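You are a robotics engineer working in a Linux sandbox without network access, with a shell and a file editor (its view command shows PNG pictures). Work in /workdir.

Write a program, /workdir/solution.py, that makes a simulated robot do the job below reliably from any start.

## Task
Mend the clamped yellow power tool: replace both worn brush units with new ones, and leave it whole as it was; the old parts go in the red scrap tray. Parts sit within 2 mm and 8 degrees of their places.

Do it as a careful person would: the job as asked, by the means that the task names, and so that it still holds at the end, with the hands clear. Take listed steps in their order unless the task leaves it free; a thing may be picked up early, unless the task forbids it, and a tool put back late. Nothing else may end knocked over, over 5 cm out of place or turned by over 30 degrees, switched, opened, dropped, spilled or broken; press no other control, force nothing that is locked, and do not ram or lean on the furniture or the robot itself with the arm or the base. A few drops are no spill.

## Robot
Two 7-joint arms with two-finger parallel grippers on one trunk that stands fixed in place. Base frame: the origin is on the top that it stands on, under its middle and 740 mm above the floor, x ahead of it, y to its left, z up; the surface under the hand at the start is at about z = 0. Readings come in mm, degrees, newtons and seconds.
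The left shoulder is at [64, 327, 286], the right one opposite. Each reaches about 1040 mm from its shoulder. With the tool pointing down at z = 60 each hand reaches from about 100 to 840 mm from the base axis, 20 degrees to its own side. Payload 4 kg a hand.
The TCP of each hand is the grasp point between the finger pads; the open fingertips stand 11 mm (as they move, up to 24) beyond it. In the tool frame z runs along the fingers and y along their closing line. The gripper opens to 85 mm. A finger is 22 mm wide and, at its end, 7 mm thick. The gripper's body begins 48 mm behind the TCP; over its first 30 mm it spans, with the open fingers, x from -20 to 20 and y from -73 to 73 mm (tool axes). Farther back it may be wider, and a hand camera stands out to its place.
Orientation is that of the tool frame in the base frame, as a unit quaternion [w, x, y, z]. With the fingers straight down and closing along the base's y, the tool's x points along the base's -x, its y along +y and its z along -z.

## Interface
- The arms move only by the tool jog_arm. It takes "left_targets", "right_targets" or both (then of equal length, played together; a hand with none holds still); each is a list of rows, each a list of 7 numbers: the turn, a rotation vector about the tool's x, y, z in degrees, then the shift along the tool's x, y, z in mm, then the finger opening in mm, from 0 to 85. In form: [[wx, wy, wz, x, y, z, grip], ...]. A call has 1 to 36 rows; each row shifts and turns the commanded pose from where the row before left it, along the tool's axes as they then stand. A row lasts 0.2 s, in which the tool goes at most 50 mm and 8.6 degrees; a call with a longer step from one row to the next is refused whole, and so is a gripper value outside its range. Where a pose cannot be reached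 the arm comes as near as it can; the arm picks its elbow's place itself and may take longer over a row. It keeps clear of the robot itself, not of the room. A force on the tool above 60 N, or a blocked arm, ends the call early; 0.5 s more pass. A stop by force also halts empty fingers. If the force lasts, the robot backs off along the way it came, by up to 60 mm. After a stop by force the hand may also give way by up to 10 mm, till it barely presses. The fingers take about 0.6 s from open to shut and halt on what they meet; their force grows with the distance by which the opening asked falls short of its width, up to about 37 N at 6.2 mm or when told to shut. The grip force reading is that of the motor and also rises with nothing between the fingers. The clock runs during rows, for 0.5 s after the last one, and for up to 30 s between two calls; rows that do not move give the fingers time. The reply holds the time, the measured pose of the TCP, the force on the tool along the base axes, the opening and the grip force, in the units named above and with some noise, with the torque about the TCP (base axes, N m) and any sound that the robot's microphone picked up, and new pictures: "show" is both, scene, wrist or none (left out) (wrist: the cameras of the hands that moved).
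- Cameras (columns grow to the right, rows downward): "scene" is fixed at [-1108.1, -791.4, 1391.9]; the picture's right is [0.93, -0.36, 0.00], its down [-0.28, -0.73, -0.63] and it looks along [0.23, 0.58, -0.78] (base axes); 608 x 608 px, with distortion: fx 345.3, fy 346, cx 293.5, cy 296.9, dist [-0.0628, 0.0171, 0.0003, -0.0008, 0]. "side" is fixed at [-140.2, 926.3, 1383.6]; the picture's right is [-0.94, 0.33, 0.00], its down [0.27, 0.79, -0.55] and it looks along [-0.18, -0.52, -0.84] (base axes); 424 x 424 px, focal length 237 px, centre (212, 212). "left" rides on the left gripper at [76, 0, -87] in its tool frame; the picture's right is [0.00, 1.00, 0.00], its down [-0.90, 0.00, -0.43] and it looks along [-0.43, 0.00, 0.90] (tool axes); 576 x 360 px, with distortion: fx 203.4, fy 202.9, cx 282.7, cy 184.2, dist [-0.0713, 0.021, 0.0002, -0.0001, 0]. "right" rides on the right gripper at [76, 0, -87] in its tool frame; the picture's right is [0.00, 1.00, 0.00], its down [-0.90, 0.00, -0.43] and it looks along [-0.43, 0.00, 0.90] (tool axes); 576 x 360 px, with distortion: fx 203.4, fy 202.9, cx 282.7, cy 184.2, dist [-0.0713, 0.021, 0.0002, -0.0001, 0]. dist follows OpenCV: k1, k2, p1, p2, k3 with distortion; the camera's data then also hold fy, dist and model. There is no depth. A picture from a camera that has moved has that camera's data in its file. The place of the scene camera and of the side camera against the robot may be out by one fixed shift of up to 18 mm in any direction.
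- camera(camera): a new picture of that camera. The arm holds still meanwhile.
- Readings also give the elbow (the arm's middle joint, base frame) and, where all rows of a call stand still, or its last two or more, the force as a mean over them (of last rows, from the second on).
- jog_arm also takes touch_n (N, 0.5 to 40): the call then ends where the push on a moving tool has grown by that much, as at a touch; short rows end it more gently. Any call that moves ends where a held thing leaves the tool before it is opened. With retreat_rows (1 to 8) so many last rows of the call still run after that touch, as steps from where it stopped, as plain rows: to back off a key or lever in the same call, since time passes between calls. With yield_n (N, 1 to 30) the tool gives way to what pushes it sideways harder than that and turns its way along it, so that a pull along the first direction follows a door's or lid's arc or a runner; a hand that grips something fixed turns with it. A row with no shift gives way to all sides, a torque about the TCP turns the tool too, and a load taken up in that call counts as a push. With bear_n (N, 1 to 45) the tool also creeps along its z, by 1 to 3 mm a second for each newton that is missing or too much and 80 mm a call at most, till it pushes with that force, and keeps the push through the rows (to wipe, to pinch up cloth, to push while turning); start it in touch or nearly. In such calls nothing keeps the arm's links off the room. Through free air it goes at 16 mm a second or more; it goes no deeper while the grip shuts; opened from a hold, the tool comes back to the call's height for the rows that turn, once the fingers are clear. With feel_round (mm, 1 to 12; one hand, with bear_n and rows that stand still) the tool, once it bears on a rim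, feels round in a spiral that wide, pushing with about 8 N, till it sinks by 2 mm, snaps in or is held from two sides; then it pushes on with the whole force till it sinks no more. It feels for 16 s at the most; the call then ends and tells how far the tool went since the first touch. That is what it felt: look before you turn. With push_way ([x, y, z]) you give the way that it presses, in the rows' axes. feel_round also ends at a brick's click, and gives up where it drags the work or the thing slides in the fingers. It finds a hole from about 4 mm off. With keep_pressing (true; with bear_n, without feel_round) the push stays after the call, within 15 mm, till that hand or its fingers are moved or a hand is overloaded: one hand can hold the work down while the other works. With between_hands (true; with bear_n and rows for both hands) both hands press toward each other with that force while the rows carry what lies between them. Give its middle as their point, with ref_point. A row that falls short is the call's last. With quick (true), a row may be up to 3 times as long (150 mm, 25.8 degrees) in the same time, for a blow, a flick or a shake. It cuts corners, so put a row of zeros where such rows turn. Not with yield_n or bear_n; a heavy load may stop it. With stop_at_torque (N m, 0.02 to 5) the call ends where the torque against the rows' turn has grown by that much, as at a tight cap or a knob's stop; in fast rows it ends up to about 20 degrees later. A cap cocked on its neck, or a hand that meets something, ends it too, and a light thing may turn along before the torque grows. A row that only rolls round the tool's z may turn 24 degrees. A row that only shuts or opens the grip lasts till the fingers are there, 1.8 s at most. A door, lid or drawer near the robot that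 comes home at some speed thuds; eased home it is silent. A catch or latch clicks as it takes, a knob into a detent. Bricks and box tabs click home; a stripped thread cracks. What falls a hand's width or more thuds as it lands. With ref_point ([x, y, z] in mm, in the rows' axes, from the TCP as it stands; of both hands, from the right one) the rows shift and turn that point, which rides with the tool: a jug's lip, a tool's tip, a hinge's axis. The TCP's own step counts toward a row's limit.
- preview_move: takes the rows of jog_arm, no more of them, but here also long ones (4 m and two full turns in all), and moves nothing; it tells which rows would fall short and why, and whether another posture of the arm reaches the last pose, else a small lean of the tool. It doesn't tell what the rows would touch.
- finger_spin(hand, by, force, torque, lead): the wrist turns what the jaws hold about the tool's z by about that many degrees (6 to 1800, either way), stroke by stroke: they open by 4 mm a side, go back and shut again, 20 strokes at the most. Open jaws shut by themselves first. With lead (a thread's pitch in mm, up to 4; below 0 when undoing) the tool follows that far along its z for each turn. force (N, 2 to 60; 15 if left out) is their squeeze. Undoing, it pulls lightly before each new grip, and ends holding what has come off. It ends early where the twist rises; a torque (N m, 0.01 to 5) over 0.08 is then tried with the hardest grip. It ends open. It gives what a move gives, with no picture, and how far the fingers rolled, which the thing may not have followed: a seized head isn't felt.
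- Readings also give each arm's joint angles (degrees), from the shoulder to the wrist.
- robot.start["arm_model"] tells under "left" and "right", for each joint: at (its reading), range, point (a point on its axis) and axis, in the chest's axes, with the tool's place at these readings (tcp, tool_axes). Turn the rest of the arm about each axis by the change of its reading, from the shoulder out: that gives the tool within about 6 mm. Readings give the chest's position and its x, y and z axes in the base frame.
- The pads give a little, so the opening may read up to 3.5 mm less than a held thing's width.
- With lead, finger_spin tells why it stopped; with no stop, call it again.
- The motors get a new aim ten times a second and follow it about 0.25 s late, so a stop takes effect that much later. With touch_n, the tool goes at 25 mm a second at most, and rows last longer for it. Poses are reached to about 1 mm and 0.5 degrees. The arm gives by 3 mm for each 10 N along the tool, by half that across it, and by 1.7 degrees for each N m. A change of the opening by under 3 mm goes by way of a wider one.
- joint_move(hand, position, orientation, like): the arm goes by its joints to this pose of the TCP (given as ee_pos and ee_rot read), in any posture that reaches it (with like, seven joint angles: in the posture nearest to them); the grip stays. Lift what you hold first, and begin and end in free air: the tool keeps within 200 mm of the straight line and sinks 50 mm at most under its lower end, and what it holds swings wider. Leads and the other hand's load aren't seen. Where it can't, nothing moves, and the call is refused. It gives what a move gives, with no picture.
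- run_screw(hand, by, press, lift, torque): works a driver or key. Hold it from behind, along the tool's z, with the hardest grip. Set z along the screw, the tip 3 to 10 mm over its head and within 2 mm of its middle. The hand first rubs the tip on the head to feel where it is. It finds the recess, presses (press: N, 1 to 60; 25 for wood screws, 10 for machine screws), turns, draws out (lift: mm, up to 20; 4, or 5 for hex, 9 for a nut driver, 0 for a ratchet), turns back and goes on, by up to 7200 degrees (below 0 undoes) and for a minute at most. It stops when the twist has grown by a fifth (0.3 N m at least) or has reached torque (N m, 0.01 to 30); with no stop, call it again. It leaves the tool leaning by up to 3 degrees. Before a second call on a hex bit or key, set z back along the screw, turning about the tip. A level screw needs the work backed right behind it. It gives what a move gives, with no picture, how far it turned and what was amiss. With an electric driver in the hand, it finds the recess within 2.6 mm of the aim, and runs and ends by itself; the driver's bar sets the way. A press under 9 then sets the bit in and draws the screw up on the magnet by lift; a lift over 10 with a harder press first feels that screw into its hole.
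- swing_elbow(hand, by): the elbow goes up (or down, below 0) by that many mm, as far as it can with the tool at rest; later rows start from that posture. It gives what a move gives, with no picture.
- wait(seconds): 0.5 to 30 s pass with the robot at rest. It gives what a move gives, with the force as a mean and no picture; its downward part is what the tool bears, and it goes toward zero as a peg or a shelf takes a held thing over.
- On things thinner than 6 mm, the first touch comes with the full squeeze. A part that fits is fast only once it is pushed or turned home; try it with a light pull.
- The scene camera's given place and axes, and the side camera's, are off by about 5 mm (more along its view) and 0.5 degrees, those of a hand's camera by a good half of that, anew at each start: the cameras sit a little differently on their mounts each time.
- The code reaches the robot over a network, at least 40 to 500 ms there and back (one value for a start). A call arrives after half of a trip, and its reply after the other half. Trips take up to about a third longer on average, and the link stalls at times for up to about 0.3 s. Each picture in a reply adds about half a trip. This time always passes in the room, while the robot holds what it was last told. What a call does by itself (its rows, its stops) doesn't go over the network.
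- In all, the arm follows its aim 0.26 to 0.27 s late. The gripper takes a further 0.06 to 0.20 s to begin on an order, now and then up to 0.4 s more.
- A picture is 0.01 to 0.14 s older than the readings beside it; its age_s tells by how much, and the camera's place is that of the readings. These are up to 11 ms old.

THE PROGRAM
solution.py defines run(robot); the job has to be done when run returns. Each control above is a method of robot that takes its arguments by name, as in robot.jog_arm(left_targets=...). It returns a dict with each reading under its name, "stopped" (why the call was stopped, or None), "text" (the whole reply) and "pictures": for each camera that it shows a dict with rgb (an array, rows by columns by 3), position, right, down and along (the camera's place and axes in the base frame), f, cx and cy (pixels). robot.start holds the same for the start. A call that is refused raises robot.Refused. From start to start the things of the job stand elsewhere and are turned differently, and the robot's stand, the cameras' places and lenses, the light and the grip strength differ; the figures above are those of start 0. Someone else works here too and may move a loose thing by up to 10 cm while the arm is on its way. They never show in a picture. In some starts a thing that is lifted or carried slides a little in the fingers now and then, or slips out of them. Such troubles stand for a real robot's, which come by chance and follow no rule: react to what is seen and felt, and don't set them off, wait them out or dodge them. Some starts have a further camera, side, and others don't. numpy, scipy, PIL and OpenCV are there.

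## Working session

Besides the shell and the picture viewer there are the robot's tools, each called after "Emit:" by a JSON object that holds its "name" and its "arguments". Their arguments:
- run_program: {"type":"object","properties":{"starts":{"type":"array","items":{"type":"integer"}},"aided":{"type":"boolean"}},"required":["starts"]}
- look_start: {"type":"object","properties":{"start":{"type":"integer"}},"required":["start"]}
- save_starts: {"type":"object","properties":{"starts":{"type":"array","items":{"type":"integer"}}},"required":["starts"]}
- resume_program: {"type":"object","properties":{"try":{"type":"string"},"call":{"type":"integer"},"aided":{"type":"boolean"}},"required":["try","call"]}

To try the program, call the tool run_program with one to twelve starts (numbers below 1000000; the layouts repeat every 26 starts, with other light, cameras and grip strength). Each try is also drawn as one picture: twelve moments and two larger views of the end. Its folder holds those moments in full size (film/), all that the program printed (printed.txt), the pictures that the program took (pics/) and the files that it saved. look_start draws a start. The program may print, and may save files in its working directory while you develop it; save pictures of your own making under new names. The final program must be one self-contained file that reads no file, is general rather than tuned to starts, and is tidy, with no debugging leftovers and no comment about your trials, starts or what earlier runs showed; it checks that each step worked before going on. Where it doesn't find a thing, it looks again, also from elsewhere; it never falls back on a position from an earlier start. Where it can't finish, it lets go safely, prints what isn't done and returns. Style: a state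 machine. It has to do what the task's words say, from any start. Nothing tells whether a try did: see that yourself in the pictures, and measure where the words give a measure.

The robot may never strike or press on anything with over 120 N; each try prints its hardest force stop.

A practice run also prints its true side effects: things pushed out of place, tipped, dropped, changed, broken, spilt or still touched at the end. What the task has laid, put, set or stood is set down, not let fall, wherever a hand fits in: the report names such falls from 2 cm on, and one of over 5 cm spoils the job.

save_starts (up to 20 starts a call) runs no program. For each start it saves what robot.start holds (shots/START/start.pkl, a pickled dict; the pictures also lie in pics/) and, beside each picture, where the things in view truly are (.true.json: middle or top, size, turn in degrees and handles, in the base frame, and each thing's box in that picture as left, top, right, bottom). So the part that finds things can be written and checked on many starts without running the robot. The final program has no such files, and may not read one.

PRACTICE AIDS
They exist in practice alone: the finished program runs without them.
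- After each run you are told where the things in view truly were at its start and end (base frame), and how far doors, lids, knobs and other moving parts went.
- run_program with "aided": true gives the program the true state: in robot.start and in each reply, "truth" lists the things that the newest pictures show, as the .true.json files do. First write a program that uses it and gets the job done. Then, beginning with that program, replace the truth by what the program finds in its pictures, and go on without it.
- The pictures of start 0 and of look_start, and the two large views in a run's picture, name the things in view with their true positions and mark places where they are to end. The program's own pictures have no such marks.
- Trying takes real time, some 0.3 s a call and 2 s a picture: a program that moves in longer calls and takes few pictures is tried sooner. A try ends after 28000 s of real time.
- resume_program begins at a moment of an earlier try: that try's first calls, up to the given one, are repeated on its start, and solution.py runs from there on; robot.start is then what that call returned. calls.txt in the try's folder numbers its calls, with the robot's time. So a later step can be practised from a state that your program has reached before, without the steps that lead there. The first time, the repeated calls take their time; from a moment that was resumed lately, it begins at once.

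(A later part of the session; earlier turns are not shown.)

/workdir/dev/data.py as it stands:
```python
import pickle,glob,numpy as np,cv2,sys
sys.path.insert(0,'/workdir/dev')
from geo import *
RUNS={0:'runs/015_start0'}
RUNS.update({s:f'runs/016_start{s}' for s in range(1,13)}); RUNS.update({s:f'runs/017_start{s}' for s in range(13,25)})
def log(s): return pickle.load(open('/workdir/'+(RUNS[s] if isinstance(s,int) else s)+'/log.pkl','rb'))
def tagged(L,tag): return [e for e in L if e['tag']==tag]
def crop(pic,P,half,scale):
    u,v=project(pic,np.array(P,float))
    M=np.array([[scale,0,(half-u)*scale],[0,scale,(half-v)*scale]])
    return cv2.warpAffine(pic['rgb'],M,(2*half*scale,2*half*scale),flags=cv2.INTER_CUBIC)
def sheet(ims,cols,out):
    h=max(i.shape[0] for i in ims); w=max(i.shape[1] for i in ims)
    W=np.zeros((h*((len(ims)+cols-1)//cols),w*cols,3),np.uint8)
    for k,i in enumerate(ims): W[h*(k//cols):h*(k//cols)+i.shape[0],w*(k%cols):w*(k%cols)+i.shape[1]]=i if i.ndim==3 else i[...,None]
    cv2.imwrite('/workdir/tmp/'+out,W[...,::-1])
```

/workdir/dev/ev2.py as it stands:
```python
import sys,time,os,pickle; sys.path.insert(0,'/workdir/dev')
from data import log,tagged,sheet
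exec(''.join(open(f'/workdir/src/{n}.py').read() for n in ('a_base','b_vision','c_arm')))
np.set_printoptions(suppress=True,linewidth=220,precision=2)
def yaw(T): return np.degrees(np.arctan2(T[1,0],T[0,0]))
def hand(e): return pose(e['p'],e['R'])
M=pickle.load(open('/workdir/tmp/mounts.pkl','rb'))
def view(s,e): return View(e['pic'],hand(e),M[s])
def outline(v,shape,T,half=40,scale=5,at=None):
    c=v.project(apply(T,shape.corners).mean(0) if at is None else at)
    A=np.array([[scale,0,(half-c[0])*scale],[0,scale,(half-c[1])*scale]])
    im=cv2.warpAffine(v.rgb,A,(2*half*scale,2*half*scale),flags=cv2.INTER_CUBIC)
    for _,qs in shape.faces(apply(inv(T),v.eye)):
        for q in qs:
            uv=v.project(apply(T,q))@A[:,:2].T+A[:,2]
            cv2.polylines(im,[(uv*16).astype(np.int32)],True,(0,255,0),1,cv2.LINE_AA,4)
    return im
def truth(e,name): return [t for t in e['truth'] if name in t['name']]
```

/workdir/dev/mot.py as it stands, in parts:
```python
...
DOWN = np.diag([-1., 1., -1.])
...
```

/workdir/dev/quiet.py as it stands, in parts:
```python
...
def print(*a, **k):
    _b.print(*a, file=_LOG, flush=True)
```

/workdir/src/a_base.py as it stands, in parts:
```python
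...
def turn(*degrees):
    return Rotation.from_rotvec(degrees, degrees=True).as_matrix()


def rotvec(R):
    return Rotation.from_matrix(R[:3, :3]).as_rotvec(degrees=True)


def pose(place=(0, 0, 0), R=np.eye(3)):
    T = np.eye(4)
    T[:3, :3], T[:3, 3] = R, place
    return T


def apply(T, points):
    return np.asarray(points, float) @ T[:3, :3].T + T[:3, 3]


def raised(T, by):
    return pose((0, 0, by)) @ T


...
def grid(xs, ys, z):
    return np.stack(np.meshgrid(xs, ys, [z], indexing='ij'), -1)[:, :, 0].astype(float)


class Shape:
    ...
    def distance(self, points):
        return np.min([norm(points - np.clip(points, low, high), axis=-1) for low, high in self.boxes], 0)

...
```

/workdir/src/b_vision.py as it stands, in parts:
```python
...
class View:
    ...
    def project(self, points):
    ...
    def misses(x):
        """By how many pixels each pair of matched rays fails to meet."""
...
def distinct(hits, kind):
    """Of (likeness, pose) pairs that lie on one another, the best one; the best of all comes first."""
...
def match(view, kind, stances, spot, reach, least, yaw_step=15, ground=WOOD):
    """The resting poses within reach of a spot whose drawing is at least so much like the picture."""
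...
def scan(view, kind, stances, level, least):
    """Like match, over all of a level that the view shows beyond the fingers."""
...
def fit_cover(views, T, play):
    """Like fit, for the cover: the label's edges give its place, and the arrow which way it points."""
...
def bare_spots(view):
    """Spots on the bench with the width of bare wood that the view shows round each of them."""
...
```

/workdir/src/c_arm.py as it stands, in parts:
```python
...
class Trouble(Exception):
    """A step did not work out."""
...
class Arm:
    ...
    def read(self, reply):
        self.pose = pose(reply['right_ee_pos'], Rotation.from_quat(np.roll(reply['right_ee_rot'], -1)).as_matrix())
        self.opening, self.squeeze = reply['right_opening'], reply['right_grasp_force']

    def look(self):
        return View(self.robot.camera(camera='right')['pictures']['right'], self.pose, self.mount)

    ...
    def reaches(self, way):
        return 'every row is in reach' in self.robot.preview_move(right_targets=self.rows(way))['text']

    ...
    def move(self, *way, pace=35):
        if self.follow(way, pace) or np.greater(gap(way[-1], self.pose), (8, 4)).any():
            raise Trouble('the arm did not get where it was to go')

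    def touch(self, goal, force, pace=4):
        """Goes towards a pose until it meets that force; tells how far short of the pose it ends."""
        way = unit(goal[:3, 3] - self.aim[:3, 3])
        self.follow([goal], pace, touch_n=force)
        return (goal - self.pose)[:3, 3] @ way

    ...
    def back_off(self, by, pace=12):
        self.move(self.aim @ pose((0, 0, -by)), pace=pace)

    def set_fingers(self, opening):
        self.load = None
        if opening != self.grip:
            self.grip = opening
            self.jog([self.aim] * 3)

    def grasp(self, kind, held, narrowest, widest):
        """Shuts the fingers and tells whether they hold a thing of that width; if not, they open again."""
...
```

```bash
cd /workdir; cat > tmp/t5.py <<'EOF'
exec(open('/workdir/dev/ev2.py').read())
HOME=pose((150.99,5.73,82.44),turn(0,0,90))
G=pose((0,0,-4.4),ON_TOP)
def d6(T): return np.r_[T[:3,3],rotvec(T)]
for play in [(3,1,3,3,3,2),(3,1,3,1,2,1)]:
  A=[];B=[];Q=[]
  for s in range(25):
    L=log(s)
    if not tagged(L,'cover_on'): continue
    r={}
    for tag in ('cover_gripped','cover_held','cover_held2','cover_on'):
        e=tagged(L,tag)[0]; v=view(s,e)
        T,q=fit_cover([v],hand(e)@G,play); r[tag]=(T,inv(hand(e))@T,q); Q.append(q)
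    A.append(d6(inv(r['cover_gripped'][0])@r['cover_on'][0])); B.append(d6(inv(HOME)@r['cover_gripped'][0]))
    if play[3]==3: print(s,'on-vs-first',A[-1],'held slide',d6(inv(r['cover_gripped'][1])@r['cover_held'][1]),'held2',d6(inv(r['cover_gripped'][1])@r['cover_held2'][1]))
  print(play,np.mean(A,0),np.std(A,0),'abs',np.mean(B,0),np.std(B,0),min(Q))
ims=[]
for s in (0,3,6,14,20,22):
    L=log(s); v=view(s,L[0]); spots,room=bare_spots(v)
    im=v.rgb.copy()
    for p,r in zip(spots,room):
        if r>45: 
            u=v.project(p); cv2.circle(im,tuple(u.astype(int).tolist()),2,(0,255,0) if r>75 else (0,0,255),-1)
    ims.append(im)
    ok=np.min([norm(spots[:,:2]-c,axis=1) for c in SHOULDERS],0)>220
    i=np.argsort(-(np.minimum(room,100)-0.1*norm(spots-HOME[:3,3],axis=1))*ok)[:3]; print(s,spots[i,:2].tolist(),room[i])
sheet(ims,3,'recap.png')
EOF
python3 tmp/t5.py
```

```text
0 on-vs-first [-0.36  0.01  0.04  0.14 -0.03 -0.03] held slide [ 0.01  0.    0.02  0.05 -0.   -0.01] held2 [ 0.26 -0.04 -2.97 -0.18 -0.71 -0.02]
1 on-vs-first [-0.11 -0.31  0.26  0.09 -0.02  0.36] held slide [ 0.01  0.01  0.01  0.11  0.01 -0.01] held2 [ 0.02  0.09 -0.02 -0.01  0.02  0.03]
2 on-vs-first [-0.14  0.04 -0.56 -0.23 -0.05  0.13] held slide [-0.08  0.01 -0.09  0.17  0.08 -0.07] held2 [ 0.76 -0.08  0.59  0.29  0.24 -0.22]
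3 on-vs-first [-0.06  0.08  0.04 -0.08  0.09  0.18] held slide [-0.01 -0.   -0.01  0.1  -0.02  0.01] held2 [ 1.19 -0.02  0.34 -0.08 -0.04  0.16]
4 on-vs-first [-0.11 -1.24  2.56  3.43 -0.18  0.19] held slide [-0.    0.   -0.01  0.   -0.04  0.  ] held2 [ 0.15 -1.78 -4.98  4.68 -0.16  0.17]
5 on-vs-first [-0.1  -0.23 -0.08  0.56 -0.25  0.05] held slide [-0.02 -0.   -0.03  0.22  0.04  0.  ] held2 [-0.27  0.08  0.31  0.19  0.12 -0.13]
6 on-vs-first [-0.01 -0.11  0.04  0.25 -0.1   0.22] held slide [-0.   -0.02 -0.01 -0.24  0.01  0.05] held2 [ 0.6   0.03 -0.73 -0.1  -0.37  0.02]
7 on-vs-first [ 0.06  0.11  0.25 -0.05 -0.06  0.3 ] held slide [-0.05 -0.01 -0.06  0.18  0.08  0.04] held2 [ 0.46 -0.11  0.79  0.33 -0.27  0.41]
8 on-vs-first [-0.01  0.15  0.18  0.23  0.11 -0.24] held slide [ 0.07 -0.01  0.07  0.23 -0.08 -0.02] held2 [ 0.02  0.08  0.47  0.12 -0.04 -0.43]
9 on-vs-first [ 0.16  0.11 -0.22 -0.16 -0.07 -0.02] held slide [ 0.01 -0.01  0.    0.01 -0.05 -0.02] held2 [-0.26  0.19  0.59 -0.77 -0.3   0.13]
10 on-vs-first [-0.19 -0.01  0.22 -0.31 -0.2  -0.25] held slide [-0.04 -0.   -0.06  0.15  0.03 -0.04] held2 [-0.57 -0.03 -0.06  0.16  0.12 -0.11]
11 on-vs-first [ 0.08 -0.21 -0.08  0.16 -0.04  0.18] held slide [ 0.02  0.01  0.03  0.22 -0.02 -0.02] held2 [-0.09 -0.07  0.09  0.33 -0.09  0.22]
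12 on-vs-first [-0.07 -0.23  0.27  0.03 -0.1   0.03] held slide [ 0.03 -0.01  0.02  0.12 -0.05  0.  ] held2 [ 0.89 -0.58 -2.15  1.56 -0.29  0.04]
13 on-vs-first [-0.16 -0.21 -0.09  0.48 -0.06  0.09] held slide [ 0.04 -0.01  0.04  0.08 -0.06 -0.01] held2 [-0.28 -0.15  0.14  0.53 -0.1  -0.01]
14 on-vs-first [-0.    0.04  0.17 -0.03 -0.18  0.15] held slide [ 0.    0.01  0.01  0.05 -0.01 -0.06] held2 [-0.86 -0.1  -0.56  0.4  -0.05 -0.22]
15 on-vs-first [-0.37  0.01  0.06 -0.27 -0.02 -0.04] held slide [ 0.03 -0.03  0.01 -0.02 -0.03  0.03] held2 [-0.33 -0.11  0.32  0.01 -0.09  0.14]
17 on-vs-first [ 0.07  0.02 -0.01  0.21 -0.08 -0.01] held slide [-0.    0.   -0.02 -0.01 -0.01 -0.01] held2 [-0.25  0.03  0.28 -0.3  -0.1  -0.36]
18 on-vs-first [ 0.19  0.21 -0.31  0.08  0.17 -0.05] held slide [0.02 0.01 0.01 0.11 0.01 0.  ] held2 [ 0.39  0.17  0.09 -0.3   0.12 -0.08]
19 on-vs-first [ 0.15 -0.15 -0.03 -0.15  0.14 -0.18] held slide [-0.03 -0.02 -0.05  0.13  0.    0.03] held2 [-0.87 -0.01 -0.62 -0.07 -0.23 -0.06]
20 on-vs-first [-0.06  0.1   0.03 -0.42  0.13  0.13] held slide [-0.01  0.   -0.03 -0.1  -0.03  0.04] held2 [ 0.3  -0.    0.85 -0.28 -0.07  0.32]
22 on-vs-first [ 0.1  -0.13 -0.08  0.19 -0.28  0.17] held slide [ 0.02 -0.    0.01  0.27 -0.   -0.03] held2 [-0.68 -0.17  0.13  0.76 -0.15  0.19]
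23 on-vs-first [-0.25 -0.04  0.58 -0.08 -0.02  0.01] held slide [ 0.01 -0.   -0.    0.02 -0.01 -0.01] held2 [ 0.38  0.1   1.09 -0.14 -0.12  0.17]
24 on-vs-first [-0.11 -0.01 -0.24  0.18  0.09  0.02] held slide [-0.04 -0.01 -0.06  0.05  0.   -0.01] held2 [ 0.2  -0.15  0.15  0.41  0.37  0.32]
(3, 1, 3, 3, 3, 2) [-0.06 -0.09  0.13  0.18 -0.04  0.06] [0.15 0.28 0.56 0.73 0.12 0.15] abs [ 0.5   0.05  0.27  1.01 -0.51 -0.33] [0.3  0.11 0.44 0.45 0.21 0.16] 0.8725792649469225
(3, 1, 3, 1, 2, 1) [-0.06 -0.09  0.13  0.18 -0.04  0.06] [0.15 0.28 0.56 0.73 0.12 0.15] abs [ 0.5   0.05  0.27  0.99 -0.51 -0.33] [0.3  0.11 0.43 0.44 0.21 0.16] 0.8724914623038367
0 [[312.0, -72.0], [336.0, -72.0], [288.0, -72.0]] [104.86  98.86  94.08]
3 [[288.0, 96.0], [288.0, 72.0], [288.0, 120.0]] [85.77 84.59 86.33]
6 [[288.0, -312.0], [360.0, -360.0], [384.0, -360.0]] [ 95.27 107.26 105.45]
14 [[288.0, -72.0], [312.0, -72.0], [288.0, -48.0]] [95.27 96.47 92.98]
20 [[336.0, -120.0], [360.0, -360.0], [288.0, -312.0]] [ 82.19 107.26  92.27]
22 [[288.0, -312.0], [312.0, -96.0], [360.0, -360.0]] [ 94.08  78.   105.45]
```

View /workdir/tmp/recap.png

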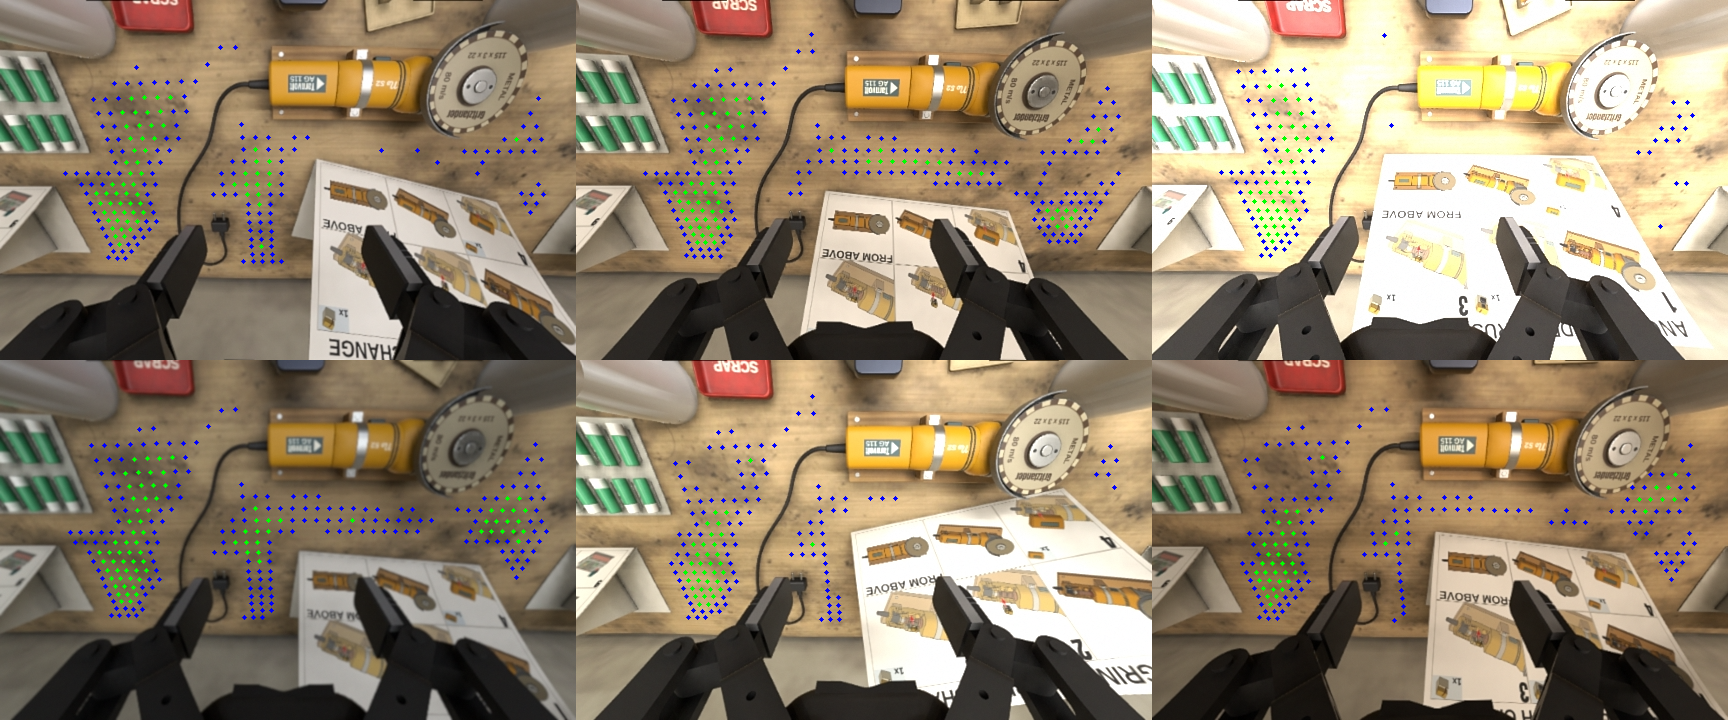

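```bash
cd /workdir; cat > src/d_job.py <<'EOF'

# ---------------------------------------------------------------- grips

Grip = collections.namedtuple('Grip', 'tool held narrowest widest')     # tool: its pose in the thing's frame

COVER_GRIP = pose((0, 0, -4.4), ON_TOP)
UNIT_GRIP = pose((2.5, 0, 16), ON_TOP)


def slant(T):
    """By how much a tool points away from straight down."""
    return np.degrees(np.arccos(np.clip(-T[2, 2], -1, 1)))


def leanings(T, angles):
    """A pose leant about its origin by these angles, first the way that takes the wrist off the robot's body."""
    def room(leant):
        return norm(apply(leant, (0, 0, -150))[:2] - np.r_[SHOULDERS, [(0, 0)]], axis=1).min()

    for angle in angles:
        axes = np.arange(8 if angle else 1) * np.pi / 4
        turns = [turn(angle * np.cos(axis), angle * np.sin(axis), 0) for axis in axes]
        yield from sorted((pose(T[:3, 3], R @ T[:3, :3]) for R in turns), key=room, reverse=True)[:3]


def cover_grips(T):
    tools = [inv(COVER_GRIP) @ pose(R=turn(0, pitch, 0)) for pitch in (0, 12, -12)]
    return [Grip(tool, inv(tool), 53, 62) for tool in tools]


def unit_grips(T):
    """Ways to take a brush unit from the bench, those that are fit for seating it first."""
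    grips = []
    for pitch, side, roll in itertools.product((0, 45, -45, 90, -90, 135, -135), (0, 180, 90, -90),
                                               (0, 10, -10, 18, -18, 25, -25)):
        R = turn(0, 0, side) @ turn(0, pitch, 0)
        tip = (-2.5, 0, -8.1) if pitch == side == 0 else (0, 0, -14)
        square, tool = [pose(tip, R @ turn(angle, 0, 0) @ ON_TOP) @ pose((0, 0, -FINGERTIP)) for angle in (0, roll)]
        if slant(T @ tool) < 50 and abs((T @ square)[2, 1]) < 0.3:
            lowest = apply(T @ tool, grid((-11, 11), (-20, 20), FINGERTIP))[..., 2].min()
            back = pose((0, 0, min(0, lowest - NEW.spot(T)[2] - 1.5) / -(T @ tool)[2, 2]))
            grips.append(Grip(tool @ back, inv(square @ back), *((13, 19) if side % 180 == 0 else (10, 17))))
    return grips


# ---------------------------------------------------------------- the job

LOOKOUTS = [(230, -20), (420, -20), (250, -330), (250, 220)]
LOOKOUT_LEVEL = 330
PARKING = vec(330, -330)        # bare bench near here is preferred, in front of the right shoulder

# Poses of the tool, in the cover's frame, that show the grinder and what stands round it from many sides.
SIGHTS = [pose((5, -40, 90), turn(0, 0, 90) @ ON_TOP),
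          pose((-70, -40, 70), turn(0, -30, 0) @ turn(0, 0, 90) @ ON_TOP),
          pose((-35, 0, 90), ON_TOP),
          pose((5, 10, 150), turn(15, -10, 0) @ turn(0, 0, -90) @ ON_TOP),
          pose((-50, 0, 70), turn(0, -15, 0) @ ON_TOP),
          pose((0, 0, 41), ON_TOP)]
OVER_POCKETS = pose((-35, 0, 68), ON_TOP)

MOST_TROUBLES = 10


class Job:
    """The state machine: each state is a method, and next_state picks the one that the job's status calls for."""

    def __init__(self, robot):
        self.robot, self.arm = robot, Arm(robot)
        self.home = None                    # the shut cover's pose, which places the grinder
        self.shut = None                    # the same, as it looks from the hand that grips the cover
        self.cover = 'shut'                 # shut, astray, parked or on
        self.pockets = ['worn', 'worn']     # worn, empty, loose, jammed or new
        self.scrapped, self.soot = 0, 0.    # the worn units seen in the tray, and the area that they fill
        self.checks = []                    # states that are due as soon as the hand is empty
        self.regrip = False                 # what is held has to be set down and taken anew
        self.places = {COVER: [], NEW: [], WORN: [], TRAY: []}
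        self.misses = []                    # spots where a closer look found nothing
        self.bench = None

    def run(self):
        troubles = 0
        while troubles <= MOST_TROUBLES:
            state = self.next_state()
            if state is None:
                print('Done: both brush units are new, the worn ones are in the scrap tray and the cover is shut.')
                return self.leave()
            try:
                state()
            except (Trouble, self.robot.Refused) as trouble:
                print(f'{state.__name__}: {trouble}')
                troubles += 1
                if isinstance(trouble, Slipped):
                    self.note_slip(trouble.kind)
        self.give_up()

    def next_state(self):
        load, mended = self.arm.load, self.pockets == ['new', 'new']
        if self.home is None:
            return self.survey
        if load is COVER:
            return self.close_cover if mended and not self.regrip else self.set_aside
        if load is NEW:
            return self.seat_unit if not self.regrip else self.set_aside
        if load is WORN:
            return self.scrap_unit
        if not mended and self.cover != 'parked':
            return self.open_cover if self.cover == 'shut' else self.fetch_cover
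        if 'loose' in self.pockets:
            return self.press_unit
        if self.checks:
            return self.checks[0]
        if self.scrapped + self.pockets.count('worn') < 2:
            return self.gather_unit
        if 'worn' in self.pockets or 'jammed' in self.pockets:
            return self.pull_unit
        if not mended:
            return self.fetch_unit
        return {'parked': self.fetch_cover, 'astray': self.fetch_cover, 'on': self.press_cover}.get(self.cover)

    def note_slip(self, kind):
        below = apply(self.arm.pose @ self.arm.held, kind.middle) * (1, 1, 0)
        self.places[kind].insert(0, below)
        if kind is COVER:
            self.cover = 'astray'
            self.places[COVER].insert(int(self.clearance(below + (0, 0, TAIL_LEVEL)) > 0), below + (0, 0, TAIL_LEVEL))
        elif self.check_pockets not in self.checks:
            self.checks.append(self.check_pockets)

    # ------------------------------------------------------------ getting about

    def clearance(self, points):
        """How near points come to the grinder."""
        return np.inf if self.home is None else GRINDER.distance(apply(inv(self.home), points)).min()

    def routes(self, goal):
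        """Level ways that pass over the grinder and in front of the trunk, from above the hand to above a pose."""
        start, outline = self.arm.aim, self.arm.outline()
        shares = np.linspace(0, 1, 17)
        places = np.outer(1 - shares, start[:2, 3]) + np.outer(shares, goal[:2, 3])
        radius = min(*norm(places[[0, -1]], axis=1), 170)
        places[1:-1, 0] = np.maximum(places[1:-1, 0], np.sqrt(np.maximum(radius ** 2 - places[1:-1, 1] ** 2, 0)))
        turns = Slerp((0, 1), Rotation.from_matrix([start[:3, :3], goal[:3, :3]]))(shares).as_matrix()
        swing = rotvec(turns[-1] @ turns[0].T)[2]
        lowest = 110 if norm(places[-1] - places[0]) > 70 or abs(swing) > 45 else 0
        for extra in (0, -360 * np.sign(swing)) if abs(swing) > 45 else (0,):
            way = np.array([pose((*place, 0), turn(0, 0, extra * share) @ R)
                            for place, share, R in zip(places, shares, turns)])
            swept = np.concatenate([apply(T, outline) for T in way])
            low, high = sorted((start[2, 3], goal[2, 3]))
            levels = []
            for level in high, low:
                level = max(level, lowest)
                while self.clearance(swept + (0, 0, level)) < 12:
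                    level += 6
                if all(abs(level - other) > 20 for other in levels):
                    levels.append(level)
                    yield raised(way, level)

    def go(self, goals, above=0., opening=None):
        """Goes to so far above the first of these poses that is in reach, and tells which that is."""
        arm = self.arm
        for index, goal in enumerate(goals):
            stop = raised(goal, above)
            for way in self.routes(stop):
                if arm.reaches([*way, stop, goal]):
                    arm.move(way[0])
                    if opening is not None:
                        arm.set_fingers(opening)
                    arm.move(*way[1:])
                    arm.descend(stop)
                    return index
        raise Trouble('the place is out of reach')

    def clear(self, poses):
        """Those of the poses in which the hand keeps off the grinder."""
        return [T for T in poses if self.clearance(apply(T, self.arm.outline())) > 4]

    # ------------------------------------------------------------ finding things

    def look_from(self, goals):
        self.go(goals)
        return self.arm.look()

    def look_at(self, spot, far):
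        """A view of a spot from about so far above it."""
        goals = []
        for up, yaw in itertools.product((0, 40, 80), (0, -90)):
            goals += [T @ pose((-30, 0, -far - up)) for T in leanings(pose(spot, turn(0, 0, yaw) @ DOWN), (0, 20))]
        return self.look_from(self.clear(goals))

    def lookouts(self):
        """Pairs of views from high above one part of the bench after another."""
        for x, y in LOOKOUTS:
            with contextlib.suppress(OutOfReach):
                yield [self.look_from([pose((x, y + shift, LOOKOUT_LEVEL), DOWN)]) for shift in (40, -40)]

    def credible(self, view, kind, hits, least):
        """The hits that the grinder would not hide, each marked down for the misses near it."""
        kept = []
        for likeness, T in hits:
            middle = apply(T, kind.middle)
            likeness -= 0.1 * sum(norm(miss[:2] - middle[:2]) < 15 for miss in self.misses)
            if likeness >= least and (kind is COVER or self.clearance(np.linspace(middle, view.eye, 40)) > 0):
                kept.append((likeness, T))
        return distinct(kept, kind)

    def suggested(self, views, kind, stances):
        """The spots where two of these far views show a kind, or one shows it plainly; the likeliest first."""
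        hits = [hit for view in views for hit in self.credible(view, kind, scan(view, kind, stances, 0, 0.5), 0.5)]
        spots = []
        for likeness, T in distinct(hits, kind):
            alike = [score for score, other in hits if norm(kind.spot(other) - kind.spot(T)) < 15]
            if len(alike) > 1 or likeness > 0.68:
                spots.append((np.mean(alike), kind.spot(T)))
        return [spot for _, spot in sorted(spots, key=lambda pair: -pair[0])[:4]]

    def leads(self, kind, stances):
        """Spots to look at, and from how far: where a kind was last seen, then wherever the lookouts suggest."""
        for spot in self.places[kind][:3]:
            yield from ((spot, 90), (spot, 170))
        for views in self.lookouts():
            yield from ((spot, 90) for spot in self.suggested(views, kind, stances))

    def locate(self, kind, stances):
        """A close view of a kind, and the poses that it shows it in."""
        for spot, far in self.leads(kind, stances):
            with contextlib.suppress(OutOfReach):
                view = self.look_at(spot, far + kind.size / 4)
                hits = (self.credible(view, kind, match(view, kind, stances, spot, 60, 0.58), 0.58)
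                        or self.credible(view, kind, scan(view, kind, stances, spot[2], 0.58), 0.58))
                if hits:
                    spots = [kind.spot(T) for _, T in hits]
                    self.places[kind] = spots + [old for old in self.places[kind] if norm(old - spot) > 60]
                    return view, [T for _, T in hits]
        raise Trouble(f'no {kind.name} is to be seen')

    def examine(self, kind, stances, T, earlier):
        """Looks at a thing right under the hand; gives its exact pose from this view and an earlier one."""
        view = self.arm.look()
        hits = match(view, kind, stances, kind.spot(T), 14, 0.62, yaw_step=10)
        if hits:
            T = hits[0][1]
            upward = np.abs(T[2, :3]).round()
            T, explained = (fit_cover if kind is COVER else kind.fit)([earlier, view], T, (3, 3, 4, *8 * upward))
            if explained > 0.55:
                return view, T
        self.misses.append(kind.spot(T))
        raise Trouble(f'the {kind.name} is not where it was seen')

    # ------------------------------------------------------------ taking and leaving things

    def take(self, kind, stances, grips_for, opening, hover):
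        """Finds a loose thing, grasps it and lifts it off its ground."""
        arm = self.arm
        view, found = self.locate(kind, stances)
        for _ in range(3):
            options = [(T, grip) for grips in itertools.zip_longest(*map(grips_for, found))
                       for T, grip in zip(found, grips) if grip and (kind is COVER or self.clear([T @ grip.tool]))]
            seen, grip = options[self.go([T @ grip.tool for T, grip in options], hover, opening)]
            near, T = self.examine(kind, stances, seen, view)
            if gap(T, seen)[1] < 20:
                break
            found = [T]
        arm.move(raised(T @ grip.tool, hover), pace=8)
        if arm.touch(T @ grip.tool, 4) > 3:
            raise Trouble(f'the fingers met something on their way to the {kind.name}')
        self.confirm(kind, T, near)
        self.lift(kind, grip, T)
        self.places[kind] = [spot for spot in self.places[kind] if norm(spot - kind.spot(T)) > 20]

    def lift(self, kind, grip, T):
        """Shuts the fingers on a thing, which squares it to them, and draws it up."""
        arm = self.arm
        off = (inv(arm.pose) @ T - inv(grip.tool))[:3, 3] * (1, 0, 1)
        if not arm.grasp(kind, pose(off) @ grip.held, grip.narrowest, grip.widest):
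            raise Trouble(f'the fingers did not get hold of the {kind.name}')
        self.regrip = False
        arm.move(raised(arm.aim, 14), pace=3)

    def set_down(self, goals, opening):
        """Lowers what is held until it touches, at the first of these poses that is in reach, and lets go."""
        arm = self.arm
        goal = goals[self.go(goals, 20)]
        if not 1.5 < arm.touch(raised(goal, -10), 3, pace=3) < 20:
            self.misses.append(goal[:3, 3])
            raise Trouble(f'the {arm.load.name} did not meet the ground where it should')
        spot = arm.load.spot(arm.pose @ arm.held)
        arm.set_fingers(opening)
        arm.back_off(30)
        return spot
EOF
```

```text
(no output)
```

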